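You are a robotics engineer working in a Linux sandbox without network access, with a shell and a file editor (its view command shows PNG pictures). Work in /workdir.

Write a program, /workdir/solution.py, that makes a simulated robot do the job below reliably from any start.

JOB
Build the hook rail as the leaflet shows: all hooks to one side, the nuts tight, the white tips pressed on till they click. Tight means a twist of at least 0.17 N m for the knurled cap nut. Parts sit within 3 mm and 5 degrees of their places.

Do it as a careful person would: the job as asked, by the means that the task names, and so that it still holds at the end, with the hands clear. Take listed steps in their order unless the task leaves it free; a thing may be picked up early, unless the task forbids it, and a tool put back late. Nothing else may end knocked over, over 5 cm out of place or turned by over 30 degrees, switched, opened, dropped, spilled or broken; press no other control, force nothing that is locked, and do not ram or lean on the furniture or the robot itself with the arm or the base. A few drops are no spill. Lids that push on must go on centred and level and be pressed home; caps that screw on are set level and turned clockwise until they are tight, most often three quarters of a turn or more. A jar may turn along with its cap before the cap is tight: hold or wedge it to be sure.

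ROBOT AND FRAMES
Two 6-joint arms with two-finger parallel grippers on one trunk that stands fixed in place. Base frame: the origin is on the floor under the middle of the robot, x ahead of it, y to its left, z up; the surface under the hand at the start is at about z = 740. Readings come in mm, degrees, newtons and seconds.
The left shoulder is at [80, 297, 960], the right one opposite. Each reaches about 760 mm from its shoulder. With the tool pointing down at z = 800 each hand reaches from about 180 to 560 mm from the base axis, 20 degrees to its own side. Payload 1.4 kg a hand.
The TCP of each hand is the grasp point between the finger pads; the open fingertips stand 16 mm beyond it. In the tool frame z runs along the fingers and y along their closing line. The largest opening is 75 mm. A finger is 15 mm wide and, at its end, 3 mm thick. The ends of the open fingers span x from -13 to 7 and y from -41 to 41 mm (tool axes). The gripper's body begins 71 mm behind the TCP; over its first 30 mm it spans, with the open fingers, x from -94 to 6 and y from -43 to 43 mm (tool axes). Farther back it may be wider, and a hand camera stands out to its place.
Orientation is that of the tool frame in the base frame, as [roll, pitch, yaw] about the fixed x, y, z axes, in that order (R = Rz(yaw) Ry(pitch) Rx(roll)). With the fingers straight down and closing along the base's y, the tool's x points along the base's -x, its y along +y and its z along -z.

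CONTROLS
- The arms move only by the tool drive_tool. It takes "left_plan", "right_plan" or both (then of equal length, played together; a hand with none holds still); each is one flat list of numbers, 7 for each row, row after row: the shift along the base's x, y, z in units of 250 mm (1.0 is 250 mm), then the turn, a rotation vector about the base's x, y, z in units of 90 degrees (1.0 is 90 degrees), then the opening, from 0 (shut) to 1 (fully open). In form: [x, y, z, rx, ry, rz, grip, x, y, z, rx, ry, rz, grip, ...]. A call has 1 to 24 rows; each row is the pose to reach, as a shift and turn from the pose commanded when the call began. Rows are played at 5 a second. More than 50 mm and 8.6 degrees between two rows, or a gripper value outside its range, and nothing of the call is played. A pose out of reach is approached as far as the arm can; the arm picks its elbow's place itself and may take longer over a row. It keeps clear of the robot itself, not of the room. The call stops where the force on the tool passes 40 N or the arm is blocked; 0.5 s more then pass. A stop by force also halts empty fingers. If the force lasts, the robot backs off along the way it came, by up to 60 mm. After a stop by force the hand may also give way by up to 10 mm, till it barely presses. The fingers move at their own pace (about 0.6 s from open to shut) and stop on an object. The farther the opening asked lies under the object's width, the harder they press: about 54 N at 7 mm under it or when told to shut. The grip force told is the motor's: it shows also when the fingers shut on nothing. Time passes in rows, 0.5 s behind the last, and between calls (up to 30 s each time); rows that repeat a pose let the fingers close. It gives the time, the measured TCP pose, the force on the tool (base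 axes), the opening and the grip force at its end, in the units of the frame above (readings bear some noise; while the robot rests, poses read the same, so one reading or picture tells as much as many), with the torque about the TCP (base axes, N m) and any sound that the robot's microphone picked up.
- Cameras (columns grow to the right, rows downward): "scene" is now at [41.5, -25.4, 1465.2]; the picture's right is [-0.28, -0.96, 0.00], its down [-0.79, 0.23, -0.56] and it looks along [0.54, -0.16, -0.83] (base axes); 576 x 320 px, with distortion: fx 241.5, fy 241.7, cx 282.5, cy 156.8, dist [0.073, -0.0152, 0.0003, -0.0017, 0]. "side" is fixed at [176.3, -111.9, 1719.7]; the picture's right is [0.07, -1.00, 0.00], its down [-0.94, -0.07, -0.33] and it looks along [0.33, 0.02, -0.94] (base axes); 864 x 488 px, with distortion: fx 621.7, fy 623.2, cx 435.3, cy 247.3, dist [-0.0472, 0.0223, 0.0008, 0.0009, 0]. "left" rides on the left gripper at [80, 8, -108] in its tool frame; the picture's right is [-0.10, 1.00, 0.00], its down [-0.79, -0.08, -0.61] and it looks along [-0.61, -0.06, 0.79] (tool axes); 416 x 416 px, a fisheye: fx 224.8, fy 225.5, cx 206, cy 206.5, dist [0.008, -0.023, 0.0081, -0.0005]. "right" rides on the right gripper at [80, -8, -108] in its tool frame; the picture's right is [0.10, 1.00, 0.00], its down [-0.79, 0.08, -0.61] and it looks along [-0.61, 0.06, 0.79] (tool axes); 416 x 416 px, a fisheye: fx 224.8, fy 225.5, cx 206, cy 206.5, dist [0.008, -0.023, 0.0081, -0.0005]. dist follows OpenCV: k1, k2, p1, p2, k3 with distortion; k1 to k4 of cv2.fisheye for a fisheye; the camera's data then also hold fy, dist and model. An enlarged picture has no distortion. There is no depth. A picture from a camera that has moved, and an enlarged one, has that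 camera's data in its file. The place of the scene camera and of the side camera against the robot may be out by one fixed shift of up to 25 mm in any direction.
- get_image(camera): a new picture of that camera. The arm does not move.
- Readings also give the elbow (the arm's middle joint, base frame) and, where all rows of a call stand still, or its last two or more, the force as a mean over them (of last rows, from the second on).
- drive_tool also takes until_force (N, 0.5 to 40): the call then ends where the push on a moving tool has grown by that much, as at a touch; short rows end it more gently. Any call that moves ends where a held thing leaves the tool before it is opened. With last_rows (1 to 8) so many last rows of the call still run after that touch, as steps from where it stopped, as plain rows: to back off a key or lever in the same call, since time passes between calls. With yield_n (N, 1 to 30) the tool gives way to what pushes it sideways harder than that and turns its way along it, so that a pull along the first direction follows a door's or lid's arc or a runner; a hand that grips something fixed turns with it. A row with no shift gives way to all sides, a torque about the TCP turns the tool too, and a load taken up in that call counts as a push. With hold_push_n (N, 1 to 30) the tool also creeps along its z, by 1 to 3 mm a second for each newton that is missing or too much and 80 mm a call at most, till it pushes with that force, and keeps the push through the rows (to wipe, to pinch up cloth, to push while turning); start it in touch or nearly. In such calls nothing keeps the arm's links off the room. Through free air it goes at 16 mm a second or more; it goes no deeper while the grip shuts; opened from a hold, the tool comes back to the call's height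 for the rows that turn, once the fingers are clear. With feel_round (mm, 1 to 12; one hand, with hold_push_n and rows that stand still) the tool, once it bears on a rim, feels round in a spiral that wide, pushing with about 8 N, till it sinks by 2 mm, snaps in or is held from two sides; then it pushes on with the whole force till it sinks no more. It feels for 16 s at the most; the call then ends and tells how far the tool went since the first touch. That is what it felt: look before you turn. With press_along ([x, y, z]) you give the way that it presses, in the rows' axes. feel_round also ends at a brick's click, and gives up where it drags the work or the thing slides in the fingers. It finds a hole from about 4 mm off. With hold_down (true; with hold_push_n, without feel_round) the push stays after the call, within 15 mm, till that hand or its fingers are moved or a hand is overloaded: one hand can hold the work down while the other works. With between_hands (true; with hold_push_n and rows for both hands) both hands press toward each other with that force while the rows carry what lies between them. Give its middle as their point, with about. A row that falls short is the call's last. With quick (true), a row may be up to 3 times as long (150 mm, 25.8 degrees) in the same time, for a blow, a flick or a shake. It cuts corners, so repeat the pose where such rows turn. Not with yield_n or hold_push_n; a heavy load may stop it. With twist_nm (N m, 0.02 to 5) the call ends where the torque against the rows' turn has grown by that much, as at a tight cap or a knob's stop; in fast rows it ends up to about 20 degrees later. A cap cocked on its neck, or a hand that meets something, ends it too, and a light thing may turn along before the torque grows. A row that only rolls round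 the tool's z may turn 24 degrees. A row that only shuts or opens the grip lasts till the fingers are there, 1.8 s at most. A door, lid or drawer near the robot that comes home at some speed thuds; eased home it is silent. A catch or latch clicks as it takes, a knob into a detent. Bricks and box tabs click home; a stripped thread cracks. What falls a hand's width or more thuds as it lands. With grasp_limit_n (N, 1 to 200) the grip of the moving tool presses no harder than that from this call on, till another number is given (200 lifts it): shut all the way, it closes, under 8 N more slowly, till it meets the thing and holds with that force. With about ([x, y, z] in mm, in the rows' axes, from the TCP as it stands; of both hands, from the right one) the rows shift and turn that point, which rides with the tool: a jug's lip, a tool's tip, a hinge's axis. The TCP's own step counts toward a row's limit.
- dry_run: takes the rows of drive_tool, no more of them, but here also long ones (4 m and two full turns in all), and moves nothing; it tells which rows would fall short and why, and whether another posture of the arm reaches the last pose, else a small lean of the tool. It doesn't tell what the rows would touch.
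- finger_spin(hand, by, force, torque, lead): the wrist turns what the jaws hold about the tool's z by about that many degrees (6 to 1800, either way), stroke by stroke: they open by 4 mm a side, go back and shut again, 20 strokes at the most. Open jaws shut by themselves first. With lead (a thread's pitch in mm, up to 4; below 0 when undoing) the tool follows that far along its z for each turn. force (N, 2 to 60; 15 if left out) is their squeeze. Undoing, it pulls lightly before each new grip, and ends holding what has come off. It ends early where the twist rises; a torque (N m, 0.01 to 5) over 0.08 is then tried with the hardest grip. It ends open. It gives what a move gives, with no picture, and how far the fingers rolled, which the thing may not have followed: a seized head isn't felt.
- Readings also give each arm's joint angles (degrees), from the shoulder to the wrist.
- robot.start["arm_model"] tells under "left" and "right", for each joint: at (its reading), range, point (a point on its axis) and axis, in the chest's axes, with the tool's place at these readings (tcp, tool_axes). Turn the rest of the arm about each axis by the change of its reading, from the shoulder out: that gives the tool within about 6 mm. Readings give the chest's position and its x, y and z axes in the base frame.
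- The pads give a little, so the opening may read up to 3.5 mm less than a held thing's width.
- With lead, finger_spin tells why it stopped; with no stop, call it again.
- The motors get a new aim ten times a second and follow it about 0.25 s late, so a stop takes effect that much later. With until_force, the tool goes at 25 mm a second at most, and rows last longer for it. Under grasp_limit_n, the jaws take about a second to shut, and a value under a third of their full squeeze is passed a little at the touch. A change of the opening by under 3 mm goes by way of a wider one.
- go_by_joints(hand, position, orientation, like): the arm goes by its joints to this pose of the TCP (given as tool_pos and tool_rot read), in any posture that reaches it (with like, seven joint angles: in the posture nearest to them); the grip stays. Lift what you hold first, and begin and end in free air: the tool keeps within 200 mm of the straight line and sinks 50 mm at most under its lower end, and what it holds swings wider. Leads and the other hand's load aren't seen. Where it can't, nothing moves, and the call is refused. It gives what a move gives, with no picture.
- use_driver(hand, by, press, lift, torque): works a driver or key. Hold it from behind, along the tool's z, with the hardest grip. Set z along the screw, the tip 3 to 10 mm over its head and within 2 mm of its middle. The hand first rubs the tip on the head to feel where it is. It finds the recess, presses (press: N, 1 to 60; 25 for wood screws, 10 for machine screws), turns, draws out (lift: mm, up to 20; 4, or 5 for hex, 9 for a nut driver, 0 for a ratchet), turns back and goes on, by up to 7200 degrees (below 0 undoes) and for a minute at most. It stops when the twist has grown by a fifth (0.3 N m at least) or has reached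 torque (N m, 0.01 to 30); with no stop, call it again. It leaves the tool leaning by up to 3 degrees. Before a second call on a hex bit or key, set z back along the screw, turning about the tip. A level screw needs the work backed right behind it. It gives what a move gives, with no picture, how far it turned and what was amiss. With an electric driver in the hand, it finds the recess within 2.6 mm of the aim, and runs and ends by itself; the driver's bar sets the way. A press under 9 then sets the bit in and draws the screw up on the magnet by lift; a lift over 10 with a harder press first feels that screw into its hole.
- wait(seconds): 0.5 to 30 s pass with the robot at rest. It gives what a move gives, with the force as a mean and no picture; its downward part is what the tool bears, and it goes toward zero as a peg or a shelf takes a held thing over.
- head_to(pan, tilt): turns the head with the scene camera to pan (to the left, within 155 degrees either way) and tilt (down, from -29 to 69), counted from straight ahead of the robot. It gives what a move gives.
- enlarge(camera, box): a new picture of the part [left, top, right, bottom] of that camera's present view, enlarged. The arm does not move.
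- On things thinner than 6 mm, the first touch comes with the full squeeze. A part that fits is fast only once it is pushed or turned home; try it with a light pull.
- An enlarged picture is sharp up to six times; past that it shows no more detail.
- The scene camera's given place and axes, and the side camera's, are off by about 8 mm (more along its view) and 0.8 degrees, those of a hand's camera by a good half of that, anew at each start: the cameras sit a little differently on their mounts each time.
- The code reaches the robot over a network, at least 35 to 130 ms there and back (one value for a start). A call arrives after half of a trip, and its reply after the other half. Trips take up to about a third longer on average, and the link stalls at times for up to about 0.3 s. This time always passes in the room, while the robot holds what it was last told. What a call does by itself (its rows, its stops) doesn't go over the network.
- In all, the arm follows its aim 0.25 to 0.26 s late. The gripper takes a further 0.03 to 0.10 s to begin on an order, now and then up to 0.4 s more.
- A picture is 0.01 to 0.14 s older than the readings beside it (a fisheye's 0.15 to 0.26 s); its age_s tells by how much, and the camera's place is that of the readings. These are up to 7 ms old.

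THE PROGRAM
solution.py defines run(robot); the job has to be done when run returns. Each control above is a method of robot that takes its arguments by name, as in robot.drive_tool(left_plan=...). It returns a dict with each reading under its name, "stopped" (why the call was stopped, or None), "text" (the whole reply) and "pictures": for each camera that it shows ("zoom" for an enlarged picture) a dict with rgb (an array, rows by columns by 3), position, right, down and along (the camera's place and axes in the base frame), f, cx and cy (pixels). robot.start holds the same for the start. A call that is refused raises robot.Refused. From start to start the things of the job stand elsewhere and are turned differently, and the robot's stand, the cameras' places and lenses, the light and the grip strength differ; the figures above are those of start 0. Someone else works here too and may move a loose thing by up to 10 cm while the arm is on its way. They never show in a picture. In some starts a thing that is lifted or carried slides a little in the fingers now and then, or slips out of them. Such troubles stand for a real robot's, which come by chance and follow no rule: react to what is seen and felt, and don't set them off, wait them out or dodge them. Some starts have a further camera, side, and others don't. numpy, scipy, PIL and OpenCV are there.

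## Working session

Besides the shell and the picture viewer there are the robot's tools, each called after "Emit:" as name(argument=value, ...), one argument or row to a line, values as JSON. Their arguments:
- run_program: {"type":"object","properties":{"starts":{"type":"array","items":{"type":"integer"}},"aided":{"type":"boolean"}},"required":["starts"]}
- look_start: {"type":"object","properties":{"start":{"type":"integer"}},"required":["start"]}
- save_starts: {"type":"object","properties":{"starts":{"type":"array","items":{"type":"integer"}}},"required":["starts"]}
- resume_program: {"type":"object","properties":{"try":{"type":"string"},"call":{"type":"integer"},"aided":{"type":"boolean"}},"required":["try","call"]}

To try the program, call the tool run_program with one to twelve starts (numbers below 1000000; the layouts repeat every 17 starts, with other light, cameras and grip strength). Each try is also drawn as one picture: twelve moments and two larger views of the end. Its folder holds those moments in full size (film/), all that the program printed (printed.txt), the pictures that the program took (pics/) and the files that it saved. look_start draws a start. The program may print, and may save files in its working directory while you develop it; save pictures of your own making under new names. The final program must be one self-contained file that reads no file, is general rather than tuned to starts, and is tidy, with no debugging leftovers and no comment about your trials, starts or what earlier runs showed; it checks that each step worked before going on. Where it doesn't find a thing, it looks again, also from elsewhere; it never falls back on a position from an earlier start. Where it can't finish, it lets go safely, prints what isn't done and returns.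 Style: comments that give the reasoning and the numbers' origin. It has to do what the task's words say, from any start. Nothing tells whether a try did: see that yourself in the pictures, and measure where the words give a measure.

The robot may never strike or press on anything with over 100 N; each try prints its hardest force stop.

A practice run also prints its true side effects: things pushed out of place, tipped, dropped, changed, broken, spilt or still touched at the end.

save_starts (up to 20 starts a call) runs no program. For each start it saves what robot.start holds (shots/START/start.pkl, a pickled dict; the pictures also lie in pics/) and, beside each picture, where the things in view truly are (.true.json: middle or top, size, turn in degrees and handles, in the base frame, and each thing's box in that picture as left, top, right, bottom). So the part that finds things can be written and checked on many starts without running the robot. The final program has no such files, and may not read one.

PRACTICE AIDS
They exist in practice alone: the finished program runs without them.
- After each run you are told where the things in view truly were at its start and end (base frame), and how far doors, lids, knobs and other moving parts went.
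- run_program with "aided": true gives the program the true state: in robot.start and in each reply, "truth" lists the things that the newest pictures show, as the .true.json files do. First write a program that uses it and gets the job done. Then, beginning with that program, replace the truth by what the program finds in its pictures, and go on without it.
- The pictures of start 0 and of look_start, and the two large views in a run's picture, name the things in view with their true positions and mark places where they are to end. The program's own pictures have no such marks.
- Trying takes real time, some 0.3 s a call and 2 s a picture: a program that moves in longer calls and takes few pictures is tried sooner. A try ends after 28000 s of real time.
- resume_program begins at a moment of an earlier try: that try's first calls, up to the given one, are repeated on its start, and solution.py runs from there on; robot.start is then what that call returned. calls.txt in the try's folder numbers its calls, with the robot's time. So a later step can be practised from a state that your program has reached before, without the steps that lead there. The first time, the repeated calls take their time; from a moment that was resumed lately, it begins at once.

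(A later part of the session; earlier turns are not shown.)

View /workdir/pics/m.png

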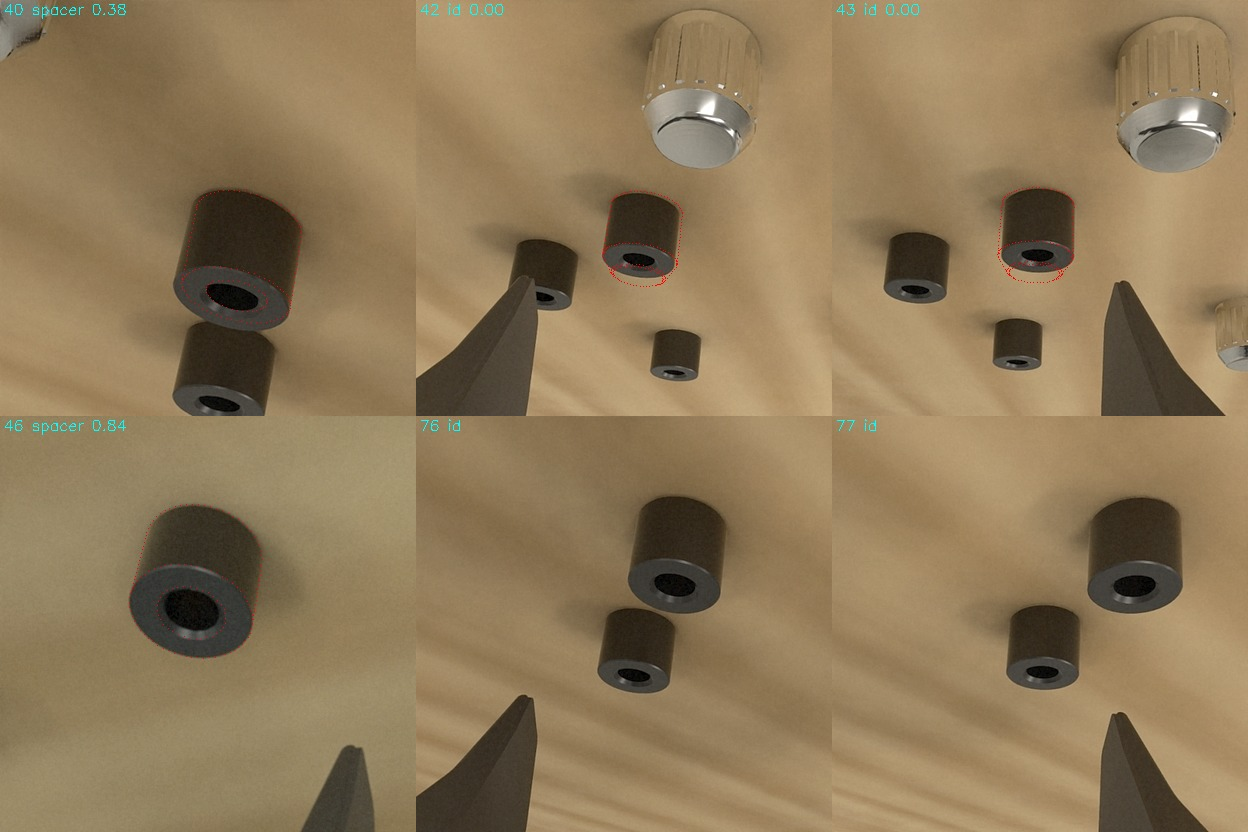

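```bash
cd /workdir && grep "^table\|^cal" runs/033_start131/log.txt | cut -c1-200; grep -h "^look spacer\|^== .*spacer\|^== examine" runs/033_start131/log.txt | sed -n '40,80p' | cut -c1-150; for d in runs/033_start* runs/030_start* runs/026_start*; do echo "$d $(sed '/^fingers left/,$d' $d/log.txt | grep '^table' | sed 's/[][]/ /g' | awk '{printf "%s,%s:%s ", int($2),int($3),$4}')"; done
```

```text
cal right [0.8 0.6 1.4 1.9 2.6 6.2 4.3 1.5 2.4 2.6 0.7 2.1 1.4 2.5 0.9 2.5 0.5 1.2 1.4 0.3 0.7]
table [398.9   0.  758.4] [ 0.2 -0.2  2. ]
table [399.3  -0.4 758.4] [0.3 0.1 1.2]
table [ 318.8 -180.6  756.5] [-0.8  0.5  2.4]
table [ 318.9 -180.6  756.5] [0.5 0.3 1.6]
table [ 438.9 -501.8  752.8] [ 1.5 -0.2  1.3]
table [ 438.7 -501.9  752.6] [ 0.  -0.2  2. ]
table [ 599.3 -500.8  753.9] [-1.2 -0.3  1.8]
table [ 599.4 -500.6  753.9] [-0.8  1.8  2.7]
cal [-0.2 -0.4  1.2  1.2  1.8 -0.6 35.6 -2.   0.4  0.6 -1.3 -0.3 -0.1  1.1 -0. ] [ 496.2 -228.2  740.2] [0.8 0.5 1.2 1.8 2.1 6.  4.1 1.6 2.7 2.7 1.  2.3 2.  2.1 0.8 3.  0.4 0.9 1.2 0.3 1.3]
cal left [0.3 1.  0.6 0.3 0.5 0.7 0.3 0.3 0.3 0.2 0. ]
table [460.5 239.9 754.6] [-0.3 -0.1  1.4]
table [460.4 239.4 754.5] [-0.1 -0.4  1.9]
table [320.7 161.  756.1] [ 1.7 -0.2  2.7]
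table [320.8 161.1 756.1] [ 1.3 -0.5  2.2]
table [619.  261.2 753.6] [ 1.5 -0.2  2.3]
table [619.3 261.5 753.7] [ 1.1 -0.6  1.3]
cal [ 0.7 -0.   0.7 -3.4  0.5  1.   2.5 -0.2  5.3 -0.1 -0.2  0.1 -0.   0.7  0.4] [ 496.2 -228.2  740.2] [0.4 0.9 1.5 1.  1.1 0.8 0.5 0.4 1.2 0.6 1.1]
== examine tip [318.6  98.6 740. ] right 956.40
== examine nut [516.2  52.6 740. ] right 974.20
== examine nut [478.5 187.5 740. ] left 993.70
== examine nut [360.4 192.3 740. ] left 993.70
== examine nut [305.8  14.4 740. ] right 1054.90
== examine nut [550.8 111.3 740. ] right 1075.50
== relay spacer 35 0.00 0.00 spacer right 2.50 [551.2 107.  742.5] [380. -20. 740.] 41.53 1075.50
look spacer [-1.9 -1.8  2.3] 0.00 0.57
look spacer [-3.9 -2.9  2.5] 0.00 0.67
== examine spacer [381.9 -19.2 740. ] right 1120.60
== fetch spacer 0 0.00 0.00 spacer right 2.50 [382.4 -19.6 741.3] [ 497.8 -270.3  748.2] 1.53 1120.60
look spacer [0.8 0.1 0.3] 0.00 0.75
look spacer [-2.   0.2  0.8] 0.00 0.86
== examine nut [597.8 129.9 740. ] right 1174.70
== relay lying spacer 30 90 0.00 spacer ends left 2.50 [603.9 127.3 741.5] [380. -20. 740.] -138.43 1040.10
== examine lying spacer [602.8 129.3 740. ] right 1248.30
== examine spacer [592.5 121.4 740. ] right 1289.90
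== sweep [210. 360. 740.] left [('spacer', array([289., 459., 740.]))]
== examine spacer [288.8 459.2 740. ] left 1313.10
== examine nut [ 258.6 -101.8  740. ] right 1390.40
== examine hook [228.1 371.9 740. ] left 1405.60
== sweep [630. 400. 740.] left [('spacer', array([461., 437., 740.]))]
== examine spacer [461.  437.2 740. ] left 1405.60
== sweep [630. 230. 740.] left [('spacer', array([584., 123., 740.]))]
== examine spacer [583.6 123.4 740. ] right 1470.50
== sweep [630.  10. 740.] right [('spacer', array([596., 125., 740.])), ('spacer', array([455., 128., 740.])), ('spacer', array([455.,  48., 740.]))]
== examine spacer [596.4 125.4 740. ] right 1486.80
== examine spacer [454.7 127.6 740. ] right 1508.10
== examine spacer [454.8  48.  740. ] right 1518.20
== examine tip [ 678.4 -136.2  740. ] right 1550.00
== examine hook [ 633.7 -443.9  740. ] right 1571.10
== examine hook [ 401.2 -449.4  740. ] right 1596.00
== examine tip [ 403.6 -312.2  740. ] right 1615.50
== examine hook [ 387.9 -224.8  740. ] right 1638.10
== examine tip [ 391.2 -103.1  740. ] right 1661.90
== examine hook [ 321.5 -332.1  740. ] right 1680.30
== examine tip [318.3 103.4 740. ] right 1705.20
== examine nut [514.3  48.7 740. ] right 1723.00
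== examine nut [475.3 186.4 740. ] left 1740.10
== examine nut [360.1 192.7 740. ] left 1740.10
== examine nut [305.1  14.6 740. ] right 1797.70
runs/033_start120 378,2:757.1 379,1:757.2 320,-219:757.3 320,-219:757.3 419,-560:756.6 419,-559:756.6 620,-540:755.3 620,-539:755.5 
runs/033_start121 379,40:758.4 378,41:758.4 300,-139:757.5 300,-139:757.4 419,-520:756.5 419,-520:756.4 598,-499:755.6 599,-499:755.8 
runs/033_start122 359,40:756.5 359,40:756.4 319,-220:756.6 319,-220:756.6 419,-480:757.8 419,-481:757.7 627,-441:772. 628,-441:771.9 
runs/033_start123 399,21:754.2 399,21:754.7 318,-180:756.1 319,-180:756.2 439,-520:756.2 439,-520:756.2 618,-521:756.4 619,-520:756.5 
runs/033_start124 378,0:758.8 378,0:758.5 298,-220:758.2 298,-221:758.2 379,-501:756.7 379,-501:756.7 598,-481:754.4 598,-481:754.5 
runs/033_start125 280,19:757. 280,19:756.9 359,-360:756. 360,-360:756. 380,-500:756.9 380,-500:756.9 620,-500:757.6 620,-500:757.6 
runs/033_start126 360,0:748.4 360,0:748.5 400,-520:749. 400,-520:749. 619,-498:744.7 
runs/033_start127 319,-19:758.6 319,-19:758.6 299,-280:758.2 299,-280:758.2 399,-520:756.7 399,-520:756.8 599,-458:754.8 599,-459:754.7 
runs/033_start128 378,39:756.1 378,40:756.1 298,-140:756. 298,-140:756.1 460,-560:755.3 460,-560:755.2 620,-440:756.2 620,-440:756.5 
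runs/033_start129 358,40:767.3 359,40:755.7 359,40:755.4 359,-520:755.9 359,-520:755.8 579,-459:754.3 579,-459:754.3 
runs/033_start130 380,0:758.9 379,0:758.9 320,-259:756.3 320,-259:756.4 440,-479:755.5 440,-479:755.5 559,-501:754.4 559,-501:754.4 
runs/033_start131 398,0:758.4 399,0:758.4 318,-180:756.5 318,-180:756.5 438,-501:752.8 438,-501:752.6 599,-500:753.9 599,-500:753.9 
runs/030_start112 360,60:756. 359,60:756.3 400,-520:755.6 399,-520:755.6 580,-419:755.6 580,-419:755.6 
runs/030_start53 359,20:756.6 359,20:756.3 299,-140:756.2 299,-140:756.2 420,-501:754.8 420,-500:754.8 619,-500:754.7 619,-500:754.9 
runs/030_start54 339,21:756.8 339,21:756.9 299,-200:758.7 299,-200:758.6 419,-481:757.9 419,-481:757.9 621,-439:755.7 621,-439:755.8 
runs/030_start55 380,20:756.1 380,19:756.2 278,-160:757.5 278,-160:757.5 418,-520:757.5 418,-520:757.6 618,-479:759. 619,-480:759.3 
runs/030_start56 379,20:757.7 379,20:757.6 300,-200:757.2 300,-200:757.2 359,-480:756.2 359,-480:756.1 599,-460:754.9 599,-460:754.9 
runs/030_start59 358,-40:757.3 358,-40:757.2 318,-299:758.2 318,-299:758.2 439,-519:755.6 439,-519:755.6 619,-459:753.9 619,-459:754. 
runs/030_start62 379,19:765.6 380,20:760.5 380,20:760.1 299,-259:754.8 299,-259:754.8 419,-480:755.4 419,-481:755.2 539,-520:753.4 539,-520:753.4 
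runs/030_start63 358,0:759.5 358,0:759.7 279,-181:759.7 279,-180:759.6 419,-500:754.3 419,-500:754.2 599,-520:752.1 599,-519:752. 
runs/030_start66 359,80:758.5 359,80:758.1 319,-239:756.5 319,-239:756.5 400,-460:755.6 400,-460:755.6 619,-501:754.6 619,-501:754.6 
runs/030_start67 378,0:755.1 378,0:755.1 318,-99:754.9 319,-100:754.9 399,-480:756. 399,-480:756. 599,-439:756.5 599,-439:756.6 
runs/030_start69 398,41:757. 399,41:756.9 339,-200:756.6 339,-200:756.6 439,-540:756.2 439,-540:756.3 619,-519:756.2 619,-519:756.3 
runs/030_start82 339,0:757.2 339,0:757.4 300,-320:756.8 300,-320:756.8 380,-520:757.6 379,-520:757.4 560,-420:756.3 559,-420:756.2 
runs/026_start34 398,1:756.8 321,-180:756. 400,-539:757.7 620,-478:757.8 
runs/026_start35 359,20:757.4 300,-219:758.1 379,-540:757.2 599,-540:754.4 
runs/026_start38 318,19:756.1 319,-180:756.7 440,-521:756.2 619,-499:757.7 
runs/026_start40 279,0:756.7 280,-121:756.6 420,-539:755.8 619,-520:755.4 
runs/026_start41 359,1:757.4 259,-59:758.7 379,-500:757.7 619,-481:756.8 
runs/026_start43 320,0:755.9 400,-199:754.9 459,-539:755.5 619,-440:754.9 
runs/026_start44 359,60:756.8 380,-500:756.1 599,-440:755.3 
runs/026_start46 358,0:758.8 320,-159:757.4 419,-520:753.2 600,-519:750.8 
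runs/026_start47 280,19:757.1 300,-219:755.9 399,-500:756.1 620,-501:758.5 
runs/026_start48 359,0:756.8 320,-320:756.1 400,-499:756.7 599,-420:754.3 
runs/026_start49 378,40:764.3 339,-259:755.8 400,-481:755.8 560,-379:755.4 
runs/026_start65 361,0:757.2 320,-240:757.8 359,-521:757.9 599,-419:754.8 
```

```bash
cd /workdir && wc -l src/*.py && cat src/40_arm.py
```

```text
   116 src/10_kin.py
   238 src/15_shapes.py
    54 src/20_view.py
   163 src/25_fit.py
   216 src/30_survey.py
   306 src/40_arm.py
   294 src/50_plan.py
   302 src/60_job.py
   221 src/65_hands.py
   315 src/70_build.py
    11 src/80_run.py
  2236 total

# ---------------------------------------------------------------- one arm

class Setback(Exception):
    """A step did not work out; the caller looks again and retries."""
    attempts = 1             # how many of a step's attempts it uses up


class Missing(Setback):
    """A part is nowhere on the table."""
    attempts = 3


class Gone(Setback):
    """A part is not where it was."""


# What the readings get wrong, and by about how much (one standard deviation): six joint
# offsets, a shift of the base against the head camera's survey, a turn of the camera
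# about the TCP, and the sag of shoulder, elbow and wrist at full lever.
ERROR_SIZES = np.array([0.7, 1, 1, 3, 2.5, 2.5] + [20, 20, 8] + [0.5] * 3 + [0.7, 0.5, 0.5])
FULL_OPENING = 75.0
ROWS, ROW_SHIFT, ROW_TURN = 24, 49.0, 8.55      # what drive_tool takes, with a little to spare
# The robot's own board, which hangs over the table's near edge, and the posts of arms and head
# on it. As dry_run tells, the robot lets no hand nearer to them than 13 mm, going by its readings.
BODY = Thing("body", (0, 0, 0), solids=[block((-150, 152), (-470, 470), (802, 885))] + [
    Lathe([(55, 880), (55, 1100)], (x, y, 0)) for x, y in ((60, 300), (60, -300), (-30, 0))])
BODY_ROOM = 13.0


def joint_errors(q, errors):
    levers = np.sin(np.radians(np.cumsum(q[..., 1:4], -1)))
    extra = np.zeros(q.shape) + errors[:6]
    extra[..., 1:4] += levers * errors[12:15]
    return extra


class Arm:
    """Moves one hand in true coordinates; the calibration turns them into readings."""

    def __init__(self, robot, side):
        self.robot, self.side = robot, side
        model = robot.start["arm_model"][side]
        self.told_base = np.array([*model["point"][0][:2], model["point"][1][2]]) + robot.start["chest position"]
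        self.errors = np.zeros(len(ERROR_SIZES))
        self.clicked = False
        self.note(robot.start)
        self.aim = self.read
        self.opening = FULL_OPENING
        self.lens = View(robot.start["pictures"][side])
        pos, axes = self.read
        self.mount = self.told_mount = (self.lens.pos - pos) @ axes, axes.T @ self.lens.axes
        self.sightings, self.touches, self.misfits = [], [], []
        # The part in the hand (in tool axes), the Grip on it, and how it stood on the table.
        self.load = self.hold = self.source = None

    # -- readings and calibration

    def note(self, reply):
        self.reply = reply
        self.clicked |= any(sound in reply["text"].partition("heard")[2] for sound in ("snap", "click"))
        get = lambda name: reply[self.side + "_" + name]
        self.read = np.array(get("tool_pos")), Rotation.from_euler("xyz", get("tool_rot"), degrees=True).as_matrix()
        self.width, self.force, self.moment = get("width"), np.array(get("wrist_force")), np.array(get("moment"))

    @property
    def base(self):
        """The top of the pan axis."""
        return self.told_base + self.errors[6:9]

    def true_pose(self, q, errors):
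        pos, axes = forward(q + joint_errors(q, errors))
        return pos + self.told_base + errors[6:9], axes

    def camera_pose(self, pos, axes, errors):
        axes = axes @ from_rotvec(errors[9:12])
        return pos + axes @ self.mount[0], axes @ self.mount[1]

    def joints(self, pos, axes):
        """The joint readings that put the hand truly there."""
        q = inverse(pos - self.base, axes)
        return q - joint_errors(q, self.errors)

    def slack(self, pos, axes):
        """Degrees to the nearest joint limit. The elbow counts half, since the last
        degrees before it is stretched out add next to no reach."""
        q = self.joints(pos, axes)
        room = np.minimum(q - JOINT_LOW, JOINT_HIGH - q)
        return (room * [1, 1, 0.5, 1, 1, 1]).min(-1)

    def to_reading(self, pos, axes):
        q = self.joints(pos, axes)
        q[..., 2] = np.maximum(q[..., 2], FOREARM_KINK + 3)      # out of reach: the nearest posture
        (read, read_axes), (true, true_axes) = forward(q), self.true_pose(q, self.errors)
        return pos + read + self.told_base - true, read_axes @ np.swapaxes(true_axes, -1, -2) @ axes

    def to_true(self, pos, axes):
        return self.true_pose(inverse(pos - self.told_base, axes), self.errors)

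    @property
    def pose(self):
        return self.to_true(*self.read)

    @property
    def goal(self):
        return self.to_true(*self.aim)

    # -- motion

    def play(self, poses, opening=None, **options):
        """Drive through these true poses, a row each; tells why the call stopped."""
        if opening is not None:
            self.opening = float(np.clip(opening, 0, FULL_OPENING))
        way, longer = [self.aim], 3 if options.get("quick") else 1
        for end in zip(*self.to_reading(np.array([p for p, _ in poses]), np.array([a for _, a in poses]))):
            way += between(way[-1], end, ROW_SHIFT * longer, ROW_TURN * longer)
        for first in range(0, len(way) - 1, ROWS):
            pos, axes = (np.array(column) for column in zip(*way[first:first + ROWS + 1]))
            rows = np.c_[(pos[1:] - pos[0]) / 250, to_rotvec(axes[1:] @ axes[0].T) / 90,
                         np.full(len(pos) - 1, self.opening / FULL_OPENING)]
            self.note(self.robot.drive_tool(**{self.side + "_plan": rows.ravel().tolist()}, **options))
            # A row that falls short ends the call too, but only the reply's text tells of that.
            stopped = self.reply["stopped"] or "out of reach" in self.reply["text"] and "a row fell short"
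            self.aim = pos[-1], axes[-1]
            if stopped:
                # After a touch the aim stays on the rows' line; after other stops it is the reading.
                along = np.linspace(pos[:-1], pos[1:], 20, axis=1).reshape(-1, 3)
                nearest = norm(along - self.read[0]).argmin()
                self.aim = (along[nearest], axes[nearest // 20 + 1]) if "row's line" in stopped else self.read
                log_stop(self, stopped)
            if self.load and (self.width < 2 or stopped and "left the tool" in stopped):
                lost, self.load = self.load, None
                raise Setback("a %s has slipped out of the hand" % lost.sort)
            if stopped:
                return stopped
        return None

    def line(self, pos, axes=None, step=30.0, origin=None):
        """Poses along the straight way to there, from the present aim if no origin is given."""
        origin = origin or self.goal
        return between(origin, (pos, origin[1] if axes is None else axes), step, 7.0)

    def arc(self, origin, target, step=35.0):
        """Poses that go round the pan axis, while reach, height and attitude change evenly."""
        ends = []
        for pos, axes in (origin, target):
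            yaw, roll, pitch = Rotation.from_matrix(axes @ DOWN).as_euler("ZXY", degrees=True)
            bearing = heading(pos - self.base)
            ends.append([bearing, norm((pos - self.base)[:2]), pos[2], wrap(yaw - bearing), -pitch, roll])
        start, change = np.array(ends[0]), np.subtract(ends[1], ends[0])
        length = norm(change[:3] * [np.radians(max(ends[0][1], ends[1][1])), 1, 1])
        swing = norm(np.array([change[0] + change[3], change[4], change[5]]))
        count = int(np.ceil(max(length / step, swing / 7.0))) + 2
        speed = np.minimum(np.minimum(np.arange(count), np.arange(count)[::-1]) * 0.4 + 0.35, 1.0)
        bearing, out, z, yaw, tilt, roll = (start + np.outer(np.cumsum(speed) / speed.sum(), change)).T
        points = self.base * [1, 1, 0] + flat(bearing) * out[:, None] + UP * z[:, None]
        return list(zip(points, attitude(bearing + yaw, tilt, roll)))

    def swing(self, origin, target):
        """Poses along which each joint turns evenly, so that none can meet its end on the way."""
        first, last = self.joints(*origin), self.joints(*target)
        steps = np.linspace(first, last, int(np.abs(last - first).max() / 3.5) + 2)[1:]
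        return list(zip(*self.true_pose(steps, self.errors)))

    def move(self, pos, axes=None, step=30.0, **options):
        return self.play(self.line(pos, axes, step), **options)

    def settle(self, pos, axes):
        """Come to rest there. Friction and gear play leave the hand up to 2 mm behind,
        half of it unseen by the readings; a dying spiral leaves it within 0.4 mm."""
        spiral = [(pos + flat(120.0 * k) * 4.5 * 0.79 ** k, turn(2, (-0.79) ** k) @ axes) for k in range(10)]
        if self.play(self.line(pos, axes) + spiral + [(pos, axes)]):
            raise Setback("the %s hand was stopped on its way" % self.side)
        # What is left is partly chance, and partly sag or a wrong idea of the robot's aim.
        miss, swing = self.read[0] - self.aim[0], to_rotvec(self.read[1] @ self.aim[1].T)
        share = 0.3 if norm(miss) < 3 and norm(swing) < 1 else 0.9
        self.aim = self.aim[0] + share * miss, from_rotvec(share * swing) @ self.aim[1]
        log("  settle", miss, swing)

    def lower(self, depth, force=5):
        """Straight down by at most `depth`, until something is touched."""
        return self.move(self.goal[0] - depth * UP, step=4.0, until_force=force)

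    def grip(self, opening, **options):
        self.play([self.goal], opening=opening, **options)

    # -- its camera

    def place(self, view):
        """Give a hand camera's picture the true pose of its camera."""
        if view.joints is None:
            axes = view.axes @ self.told_mount[1].T
            view.joints = inverse(view.pos - axes @ self.told_mount[0] - self.told_base, axes)
        view.tool = self.true_pose(view.joints, self.errors)
        view.pos, view.axes = self.camera_pose(*view.tool, self.errors)
        return view

    def wide_view(self):
        return self.place(View(self.robot.get_image(camera=self.side)["pictures"][self.side]))

    def close_view(self, points, margin):
        """An enlarged picture of these points and that many mm around them."""
        self.lens.pos, self.lens.axes = self.camera_pose(*self.pose, self.errors)
        around = margin * np.array([[1, 0, 0], [-1, 0, 0], [0, 1, 0], [0, -1, 0]]) @ self.lens.axes.T
        box = self.lens.box((np.atleast_2d(points)[:, None] + around).reshape(-1, 3), self.lens.size[0] / 6)
        return self.place(View(self.robot.enlarge(camera=self.side, box=box)["pictures"]["zoom"]))

    def fingers_in(self, view):
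        return Thing("fingers", *view.tool, fingers(self.width, 80))

    def sees(self, point):
        """Whether the point is in the camera's field, and not behind the hand."""
        self.lens.pos, self.lens.axes = self.camera_pose(*self.pose, self.errors)
        ray = np.linspace(point, self.lens.pos, 80)
        hand = Thing("fingers", *self.pose, fingers(self.width, 87) + [block((-94, 6), (-43, 43), (-101, -71))])
        return self.lens.shows(self.lens.pixels(point), 18) and hand.gap(ray).min() > 5

    def find_fingers(self):
        """The camera sits up to 10 mm off its told place; the open fingertips tell the true one."""
        ends = np.array([[7, -40, 6], [7, 40, 6]])
        view = self.close_view(self.pose[0] + ends @ self.pose[1].T, 22)
        guess = Thing("fingers", *view.tool, fingers(FULL_OPENING, 22))
        nearer = unit(view.pos - guess.pos)
        found = max((search(view, guess.at(guess.pos + mm * nearer), 14, grain=0.5, level=False)
                     for mm in range(-12, 13, 3)), key=lambda trial: trial.match)
        found = refine([view], found, [4, 4, 4, 0.4, 0.4, 0.4], prior=guess)
        log("fingers", self.side, (found.pos - guess.pos) @ guess.axes, found.match)
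        views = [self.close_view(found.world(end), 20) for end in ends]
        found = refine(views, found, [4, 4, 4, 0.4, 0.4, 0.4], prior=guess)
        log("fingers", self.side, (found.pos - guess.pos) @ guess.axes, to_rotvec(guess.axes.T @ found.axes), found.match)
        show(views[0], [found], "fingers")
        show(views[1], [found], "fingers")
        if found.match > 0.3:
            self.mount = (view.pos - found.pos) @ found.axes, found.axes.T @ view.axes
        return found.match > 0.3

    def sight(self, view, point, spot, doubt):
        """Remember that the view shows this spot of the plate at that point, to within `doubt` degrees."""
        self.sightings.append((view.joints, (point - view.pos) @ view.axes, spot, doubt))

    def touch_table(self):
        """Feel for the table with the fingertips, from 12 mm over it. The joints' friction
        can pass for a touch, so one counts only where a second push gets no farther."""
        start, last = self.goal[0], None
        for _ in range(4):
            if not self.lower(self.goal[0][2] - start[2] + 24):
                break
            log("table", self.pose[0], self.force)
            if last and last[0][2] - self.read[0][2] < 1.5:
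                self.touches.append(inverse(last[0] - self.told_base, last[1]))
                break
            last = self.read
        self.move(start + 18 * UP)

    def calibrate(self, plate, play):
        """Find the errors with which all sightings agree, and the plate's pose, which may differ
        from the given one by about `play` mm and 0.7 times as many degrees. A single picture tells
        a direction well and a distance badly, hence the twentyfold doubt along the line of sight."""
        joints, seen, spots, doubts = (np.array(column) for column in zip(*self.sightings))
        rays, count = unit(seen), len(ERROR_SIZES)
        moved = lambda x: plate.at(plate.pos + play * x[:3] * [1, 1, 0.7], turn(2, 0.7 * play * x[3]) @ plate.axes)

        def misses(x):
            errors = x[:count] * ERROR_SIZES
            pos, axes = self.camera_pose(*self.true_pose(joints, errors), errors)
            miss = np.einsum("ni,nij->nj", moved(x[count:]).world(spots) - pos, axes) - seen
            miss = (miss - 0.95 * (miss * rays).sum(1)[:, None] * rays) / (np.radians(doubts) * norm(seen))[:, None]
            pos, axes = self.true_pose(np.reshape(self.touches, (-1, 6)), errors)
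            over_table = pos[:, 2] + (axes[:, 2] @ PAD.T).min(1) - TABLE
            return np.r_[(miss / (1 + (norm(miss)[:, None] / 3) ** 2) ** 0.25).ravel(), over_table / 0.5, x]

        fit = least_squares(misses, np.r_[self.errors / ERROR_SIZES, np.zeros(4)])
        self.errors = fit.x[:count] * ERROR_SIZES
        self.misfits = norm(fit.fun[:seen.size].reshape(-1, 3))
        return moved(fit.x[count:])

    # -- room for the hand

    @functools.cache
    def shape(self, opening):
        """The hand's solids in tool axes, from the task's figures and side views of it."""
        roots = [Hull([(x, side * (opening / 2 + y), FINGERTIP - back)
                       for back, far, thick in ((25, -27, 7.5), (70, -75, 22), (87, -94, 22))
                       for x in (7, far) for y in (0, thick)]) for side in (-1, 1)]
        corners = np.array([(x, y, z) for x in (-14, 14) for y in (-14, 14) for z in (-26, 2)])
        camera = Hull(corners @ self.told_mount[1].T + self.told_mount[0])
        strut, body = block((-20, 80), (-15, 15), (-125, -111)), block((-94, 8), (-45, 45), (-101, -71))
        return fingers(opening, 25) + roots + [camera, strut, body, block((-76, -12), (-32, 32), (-200, -101))]

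    def clearance(self, poses, opening, things, load=None):
        """The least gap in mm that hand and load leave at these poses to these things, or have to spare at the robot's body."""
        pos, axes = np.array([p for p, _ in poses]), np.array([a for _, a in poses])
        hand = Thing("hand", (0, 0, 0), solids=self.shape(opening))
        corners = np.concatenate([solid.corners for solid in hand.solids] + ([load.skin] if load else []))
        # The motor of the wrist's yaw stands 100 mm forward of the wrist and doesn't roll with the hand.
        q = self.joints(pos, axes)
        motor = 75 * (turn(2, q[:, 0]) @ turn(1, q[:, 1:4].sum(1) - 180))[:, :, 0] - axes @ WRIST_TO_TCP

        def gap(thing, pos, axes):
            if thing.gap(pos).min() > 300:
                return 100
            skin = thing.skin[None] - pos[:, None]
            return min(thing.gap(pos[:, None] + corners @ axes.transpose(0, 2, 1)).min(), thing.gap(pos + motor).min() - 42,
                       hand.gap((skin @ axes)[norm(skin) < 230]).min(initial=100))

        return min([gap(BODY, *self.to_reading(pos, axes)) - BODY_ROOM] + [gap(thing, pos, axes) for thing in things])
```

```bash
cd /workdir && cat src/60_job.py
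```

```text
# ---------------------------------------------------------------- knowing where things are

# Hand poses for the calibration: stud, yaw against the arm's own direction, tilt, and the
# TCP's height over the stud. They differ in each wrist joint, to tell the errors apart.
TEST_POSES = dict(right=[(2, 0, 0, 90), (3, 0, 0, 35), (3, 70, 5, 45), (2, -60, 5, 45), (1, 0, 30, 40),
                         (0, 0, 22, 35), (2, 0, -10, 40)],
                  left=[(0, 0, 15, 110), (0, 35, 25, 50), (0, -20, 35, 40), (0, -55, 5, 45), (0, 10, 0, 35)])
# Where the fingertips feel for the table: bearing and distance from the arm's base, and tilt.
TOUCH_SPOTS = dict(right=[(45, 430, 0), (20, 230, 0), (-30, 400, 0), (-15, 570, 35)],
                   left=[(-15, 430, 0), (-35, 280, 0), (-5, 550, 35)])
STUD_SPOT = 50.0 * UP        # in the stud's bright thread, which is what a fit goes by
# Where a hand looks for a missing part, each picture showing 150 mm all round: first
# along the board, which hides that strip from the head, then all over the table.
BY_BOARD = [(210, y) for y in (-300, -80, 140, 360, -520)]
SWEEP = (BY_BOARD + [(210, -740)] + [(420, y) for y in (-740, -520, -300, -80, 140, 360)]
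         + [(630, y) for y in (400, 230, 10, -210, -430, -650)])
# The rest under the bar: two blocks and the batten between them.
BAR_REST = [block((-26, 26), (y - 8, y + 8), (-14, 0)) for y in (-85, 85)] + [block((-9, 9), (-85, 85), (-14, -9))]


class Eyes(Workplace):
    """Finds things with the head camera and the hands' cameras."""

    def __init__(self, robot):
        super().__init__()
        self.robot = robot
        self.right, self.left = Arm(robot, "right"), Arm(robot, "left")
        self.head_error = None
        self.sides = itertools.cycle((0, 0, 60, 0, -60))      # so that a second close look differs from the first

    def travel(self, arm, target, opening=None):
        """Go there, with the other arm out of the way."""
        self.park(self.left if arm is self.right else self.right)
        if arm.play(self.route(arm, target), opening=opening):
            raise Setback("the %s hand was stopped on its way" % arm.side)

    def park(self, arm):
        """Out to its own side, clear of the other arm and of the head camera's view."""
        outward = 85.0 * np.sign(arm.base[1])
        target = arm.base * [1, 1, 0] + flat(outward) * 290 + UP * 1020, attitude(outward, 12)
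        if norm(arm.goal[0] - target[0]) > 60:
            if arm.play(self.route(arm, target) if self.plate else arm.arc(arm.goal, target)):
                raise Setback("the %s hand was stopped on its way" % arm.side)

    def head_map(self):
        self.park(self.left)
        self.park(self.right)
        self.robot.head_to(pan=-12 + next(self.sides) / 12, tilt=60)          # at the middle of the tiles
        lens = View(self.robot.get_image(camera="scene")["pictures"]["scene"])
        boxes = [lens.box(np.array([(x, y, z) for x in xs for y in ys for z in (TABLE, TABLE + 20)]), 96)
                 for xs in TILE_XS for ys in TILE_YS]
        tiles = [View(self.robot.enlarge(camera="scene", box=box)["pictures"]["zoom"]) for box in boxes]
        if self.head_error is None:
            plate = Survey(tiles).strip("plate", 62, TABLE)
            if plate is None:
                raise Setback("the wall plate is not in sight")
            self.head_error = plate.pos[2] - TABLE
        for tile in tiles:
            tile.pos = tile.pos - UP * self.head_error
        return Survey(tiles)

    def survey(self):
        """Bring the list of things up to date with the head camera."""
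        self.map, first = self.head_map(), self.plate is None
        level = lambda thing, height: thing.at(self.map.ground(self.map.view.pixels(thing.pos), height))
        if first:
            plate = self.map.strip("plate", 62, TABLE)
            if plate is None:
                raise Setback("the wall plate is not in sight")
            self.plate = level(plate, TABLE)
        else:
            found = self.map.follow(self.plate, self.fitted)
            log("follow", found.pos - self.plate.pos, found.yaw - self.plate.yaw, found.match)
            # The hand's own sightings are the more exact, unless the plate has been moved since.
            if norm(found.world(STUD_PLACES) - self.plate.world(STUD_PLACES)).max() > 6:
                self.move_plate(found.at(np.r_[found.pos[:2], self.plate.pos[2]]))
        self.leaflet = self.map.leaflet() or self.leaflet
        self.forget(lambda part: part.sort == "bar")
        bar = self.wanted("bar") and self.map.strip("bar", 33, BAR_LIES)
        if bar:
            self.blocks = self.blocks or [Thing("rest", level(bar, BAR_LIES).pos, bar.axes, BAR_REST)]
            on_rest = (np.abs(level(bar, BAR_LIES).seen_from(self.blocks[0].pos, self.blocks[0].axes).pos) < (26, 80, 9)).all()
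            bar = level(bar, BAR_LIES) if first or on_rest and bar.match > 0.75 else None
        if self.wanted("bar") and self.blocks and not bar:
            between_both = self.plate.at((self.plate.pos + self.blocks[0].pos) / 2)
            fixed = [self.plate] + self.fitted + self.blocks + ([self.leaflet] if self.leaflet else [])
            bar = self.map.fallen_bar(between_both, fixed)
        self.loose += [bar] if bar else []
        # At first all parts stand upright; one that turns up later may have fallen.
        for guess in map(self.map.part, self.strangers(self.map)):
            (self.loose if first and guess.match > 0.45 else self.doubtful).append(guess)
        log("survey", self.right.reply["time_s"], " ".join("%s %.0f %.0f," % (p.kind, *p.pos[:2]) for p in sorted(self.loose, key=lambda p: p.kind)), "doubtful", " ".join("%s %.0f %.0f," % (p.kind, *p.pos[:2]) for p in self.doubtful), self.plate.pos)
        show(self.map.view, self.things(), "map")

    def forget(self, test):
        self.loose = [part for part in self.loose if not test(part)]
        self.doubtful = [part for part in self.doubtful if not test(part)]

    def strangers(self, scene, cover=()):
        """The patches in this map that no known thing accounts for. Parts that have gone are forgotten."""
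        parts = [part for part in self.loose + self.doubtful if part.sort != "bar"
                 and scene.view.shows(scene.view.pixels(part.skin)).all()]
        known = [thing for thing in self.things() if thing not in parts] + list(cover)
        rest = scene.grey & ~silhouette(scene.view, known)
        for part in parts:
            # Pictures of different cameras disagree by up to 10 mm. What is hidden stays on the list.
            seen = scene.overlay(rest, part, 12)
            if max(seen.match, scene.overlay(scene.grey, part, 0).match) < 0.2:
                log("gone", part.kind, part.pos)
                self.forget(lambda other: other is part)
            else:
                known.append(seen)
        return scene.blobs(known)

    def viewpoint(self, point, height, aside):
        """An arm that can look at this point of the table, and its poses for that."""
        side = next(self.sides)
        for arm in sorted((self.right, self.left), key=lambda arm: norm(point - arm.base) + 150 * (arm is self.left)):
            poses = self.vantage(arm, point, height, aside, side)
            if poses:
                return arm, poses
        return None, []

    def cover(self, arm, view, point, but=None):
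        """What may hide something at that point in this view."""
        return [arm.fingers_in(view)] + [other for other in self.things(but) if other.kind != "plate"
                                         and other.gap(np.array([point, view.pos])).min() < 120]

    def examine(self, guess):
        """Have a close look at a doubtful thing, and put what lies there on the list of parts."""
        if guess.sort == "bar":          # only the head camera shows all of it
            self.survey()
            return
        point = guess.skin.mean(0) * [1, 1, 0] + TABLE * UP
        arm, poses = self.viewpoint(point, 60, 25)
        views = []
        for pose in poses:
            self.travel(arm, pose, opening=FULL_OPENING)
            arm.settle(*pose)
            views.append(arm.close_view(point + 10 * UP, 55))
        self.forget(lambda part: part is guess)
        log("== examine", guess.kind, point, arm and arm.side, self.right.reply["time_s"])
        if not views:
            return
        scene = Survey(views[:1], point[:2] - 130, point[:2] + 130)
        self.forget(lambda part: part in self.doubtful and norm((part.skin.mean(0) - point)[:2]) < 25)
        for _ in range(3):               # parts that touch make one patch
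            near = [patch for patch in self.strangers(scene, [arm.fingers_in(views[0])])
                    if norm((scene.ground(patch, TABLE + 10) - point)[:, :2]).min() < 25]
            covers = [[thing for thing in self.cover(arm, view, point) if thing not in self.doubtful] for view in views]
            part = near and scene.recognise(max(near, key=len), views, covers)
            log("  found", len(near), part and part.kind, part and part.pos, part and part.yaw)
            show(views[0], [part] if part else [], "id")
            show(views[1], [part] if part else [], "id")
            if not part:
                break
            self.forget(lambda other: other.sort != "bar" and part.gap(other.skin).min() < -2)
            self.loose.append(part)

    def known_parts(self):
        """The parts on the table, once all doubts are cleared up."""
        while self.doubtful:
            self.examine(self.doubtful[0])
        return self.loose

    def scan(self, x, y):
        """Look round this point of the table for things that are not on the lists."""
        point = np.array([x, y, TABLE])
        arm, poses = self.viewpoint(point, 130, 0)
        if poses:
            self.travel(arm, poses[0], opening=FULL_OPENING)
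            arm.settle(*poses[0])
            view = arm.wide_view()
            scene = Survey([view], point[:2] - 170, point[:2] + 170)
            self.doubtful += map(scene.part, self.strangers(scene, [arm.fingers_in(view)]))
            log("== sweep", point, arm.side, [(p.kind, p.pos.round()) for p in self.doubtful])
            show(scene.view, self.things(), "map")

    def take_stock(self, sort):
        """Look about until a part of this sort is known."""
        def found():
            return any(part.sort == sort for part in self.known_parts())

        def mistaken(parts):
            for part in parts:
                if not found() and part in self.loose and part.sort != "bar":
                    self.examine(part)
            return found()

        if found():
            return
        # From afar one kind can pass for another, most often a nut that mirrors a lamp for a tip.
        surplus = [part for part in self.loose
                   if sum(other.sort == part.sort for other in self.loose) > self.wanted(part.sort)]
        if mistaken(surplus + [part for part in self.loose if (sort, part.kind) == ("nut", "tip") and part not in surplus]):
            return
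        self.survey()
        for point in SWEEP:
            if not found() and sort != "bar":
                self.scan(*point)
        if not mistaken(self.loose[:] if sort != "bar" else []):
            raise Missing("no %s is to be found" % sort)

    def look(self, arm, thing, reach, spread, turns=(0,), but=None, level=True, cover=()):
        """Find the thing in an enlarged picture, within `reach` mm of where it is expected."""
        view = arm.close_view(thing.skin, reach + 4)
        cover = [*cover, *self.cover(arm, view, thing.pos, but)]
        found = best_fit(view, thing, reach, spread, turns, cover, level)
        show(view, [found], thing.kind, cover)
        return found

    def sight_part(self, arm, part, reach, spread, turns=0, **options):
        """Like look, for any part; the bar is too long for one picture."""
        if part.sort == "bar":
            leaning = np.array([0, 0, 1, 1.5, 2]) * (part.kind == "fallen bar")
            return self.look_along(arm, part, reach, [*spread + leaning, 1.0], **options)
        if part.kind in ROUND:
            return self.look(arm, part, reach, spread + [0], **options)
        return self.look(arm, part, reach, spread + [3], range(-turns, turns + 1, 2), **options)

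    def look_along(self, arm, bar, reach, spread, but=None, level=True):
        """Find the bar from pictures of each hole in sight."""
        spots = [spot for spot in bar.world(STUD_PLACES + 6 * UP) if arm.sees(spot)]
        if not spots:
            return bar.at(bar.pos)
        spots.sort(key=lambda spot: norm(spot - arm.lens.pos))
        views = [arm.close_view(spot, reach + 20) for spot in spots]
        cover = [arm.fingers_in(views[0])]
        rough = search(views[0], bar, reach, grain=0.5, cover=cover, level=level)
        # The nearest picture places one hole; the others turn the bar about that hole:
        # on the table about the upright, in the hand about the closing line.
        pivot = rough.pos + spots[0] - bar.pos
        swings = from_rotvec(np.outer(np.arange(-6, 6.1, 0.5), UP / 2 if level else bar.axes[:, 0]))
        trials = [rough.at(pivot + swing @ (rough.pos - pivot), swing @ rough.axes) for swing in swings]
        if len(views) > 1:
            rough = max(trials, key=lambda trial: sum(search(view, trial, 0.8, cover=cover, level=False).match
                                                      for view in views[1:]))
        found = refine(views, refine(views, rough, spread, cover=cover), spread, cover=cover, prior=bar)
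        found.view = views[0]
        for view in views:
            show(view, [found], bar.kind, cover)
        return found

    def calibrate(self, arm):
        """Look at the studs from several sides, and work out from that where the hand truly is.
        The right hand also improves on the plate's place; the left goes by that."""
        play = 2.4 if arm is self.right else 0.15
        surveyed, arm.sightings, arm.touches = self.plate, [], []
        arm.errors = np.r_[np.zeros(6), self.right.errors[6:9] * (arm is self.left), np.zeros(6)]
        # The black fingertips show best against bare wood, which there is beside the plate.
        for bearing in (-25, -50, 0, 25):
            pose = arm.base * [1, 1, 0] + flat(bearing) * 280 + UP * (TABLE + 170), attitude(bearing)
            self.travel(arm, pose, opening=FULL_OPENING)
            if arm.find_fingers():
                break
        else:
            raise Setback("the %s camera does not show its fingers" % arm.side)
        for index, yaw, tilt, height in TEST_POSES[arm.side]:
            pos = self.plate.world(STUD_PLACES[index]) + UP * (STUD_TOP + height)
            outward = unit((pos - arm.base) * [1, 1, 0])
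            axes = attitude(heading(outward) + yaw, tilt)
            poses = [(pos - mm * outward, axes) for mm in range(0 if arm.sightings else 60, 300, 10)]
            pose = next((pose for pose in poses if arm.slack(*pose) > 12
                         and arm.clearance([pose], FULL_OPENING, self.things()) > 15), None)
            if pose is None:
                continue
            self.travel(arm, pose, opening=FULL_OPENING)
            arm.settle(*pose)
            if not arm.sightings:
                # The studs are all alike, so first the plate's ends have to tell which is which.
                view = arm.wide_view()
                rough = search(view, self.plate, 70, range(-6, 7, 2), grain=1.5, step=3, cover=[arm.fingers_in(view)])
                show(view, [rough], "plate")
                for spot in STUD_PLACES[[0, 3]] + STUD_SPOT:
                    arm.sight(view, rough.world(spot), spot, 1.5)
                self.move_plate(arm.calibrate(surveyed, play))
            for place in STUD_PLACES:
                stud = Thing("stud", self.plate.world(place))
                if arm.sees(stud.world(STUD_SPOT)):
                    found = self.look(arm, stud, 14, [3, 3, 1, 2, 2, 0])
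                    if found.match > 0.35:
                        arm.sight(found.view, found.world(STUD_SPOT), place + STUD_SPOT, 0.12)
            self.move_plate(arm.calibrate(surveyed, play))
        log("cal", arm.side, arm.misfits)
        # Sightings that agree miss by under 4 times their doubt.
        if np.sum(np.less(arm.misfits[2:], 4)) < max(len(arm.misfits) / 2 - 1, len(TEST_POSES[arm.side]) - 2):
            raise Setback("the %s hand's looks at the studs disagree" % arm.side)
        # The studs stand in one line and leave open how the table leans about it.
        points, room = self.open_table()
        for bearing, reach, tilt in TOUCH_SPOTS[arm.side]:
            costs = norm((points - arm.base - flat(bearing) * reach)[:, :2]) + 5 * np.maximum(50 - room, 0)
            for point in points[np.argsort(costs)[:30]]:
                pose = point + UP * (FINGERTIP + 12), attitude(heading(point - arm.base), tilt)
                if (arm.slack(*drawn_back(pose, 30)) > 5
                        and arm.clearance([(pose[0] - 12 * UP, pose[1])], 10, self.things()) > 20):
                    self.travel(arm, pose, opening=10)
                    arm.touch_table()
                    break
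        self.move_plate(arm.calibrate(surveyed, play))
        log("cal", arm.errors, self.plate.pos, arm.misfits)
```

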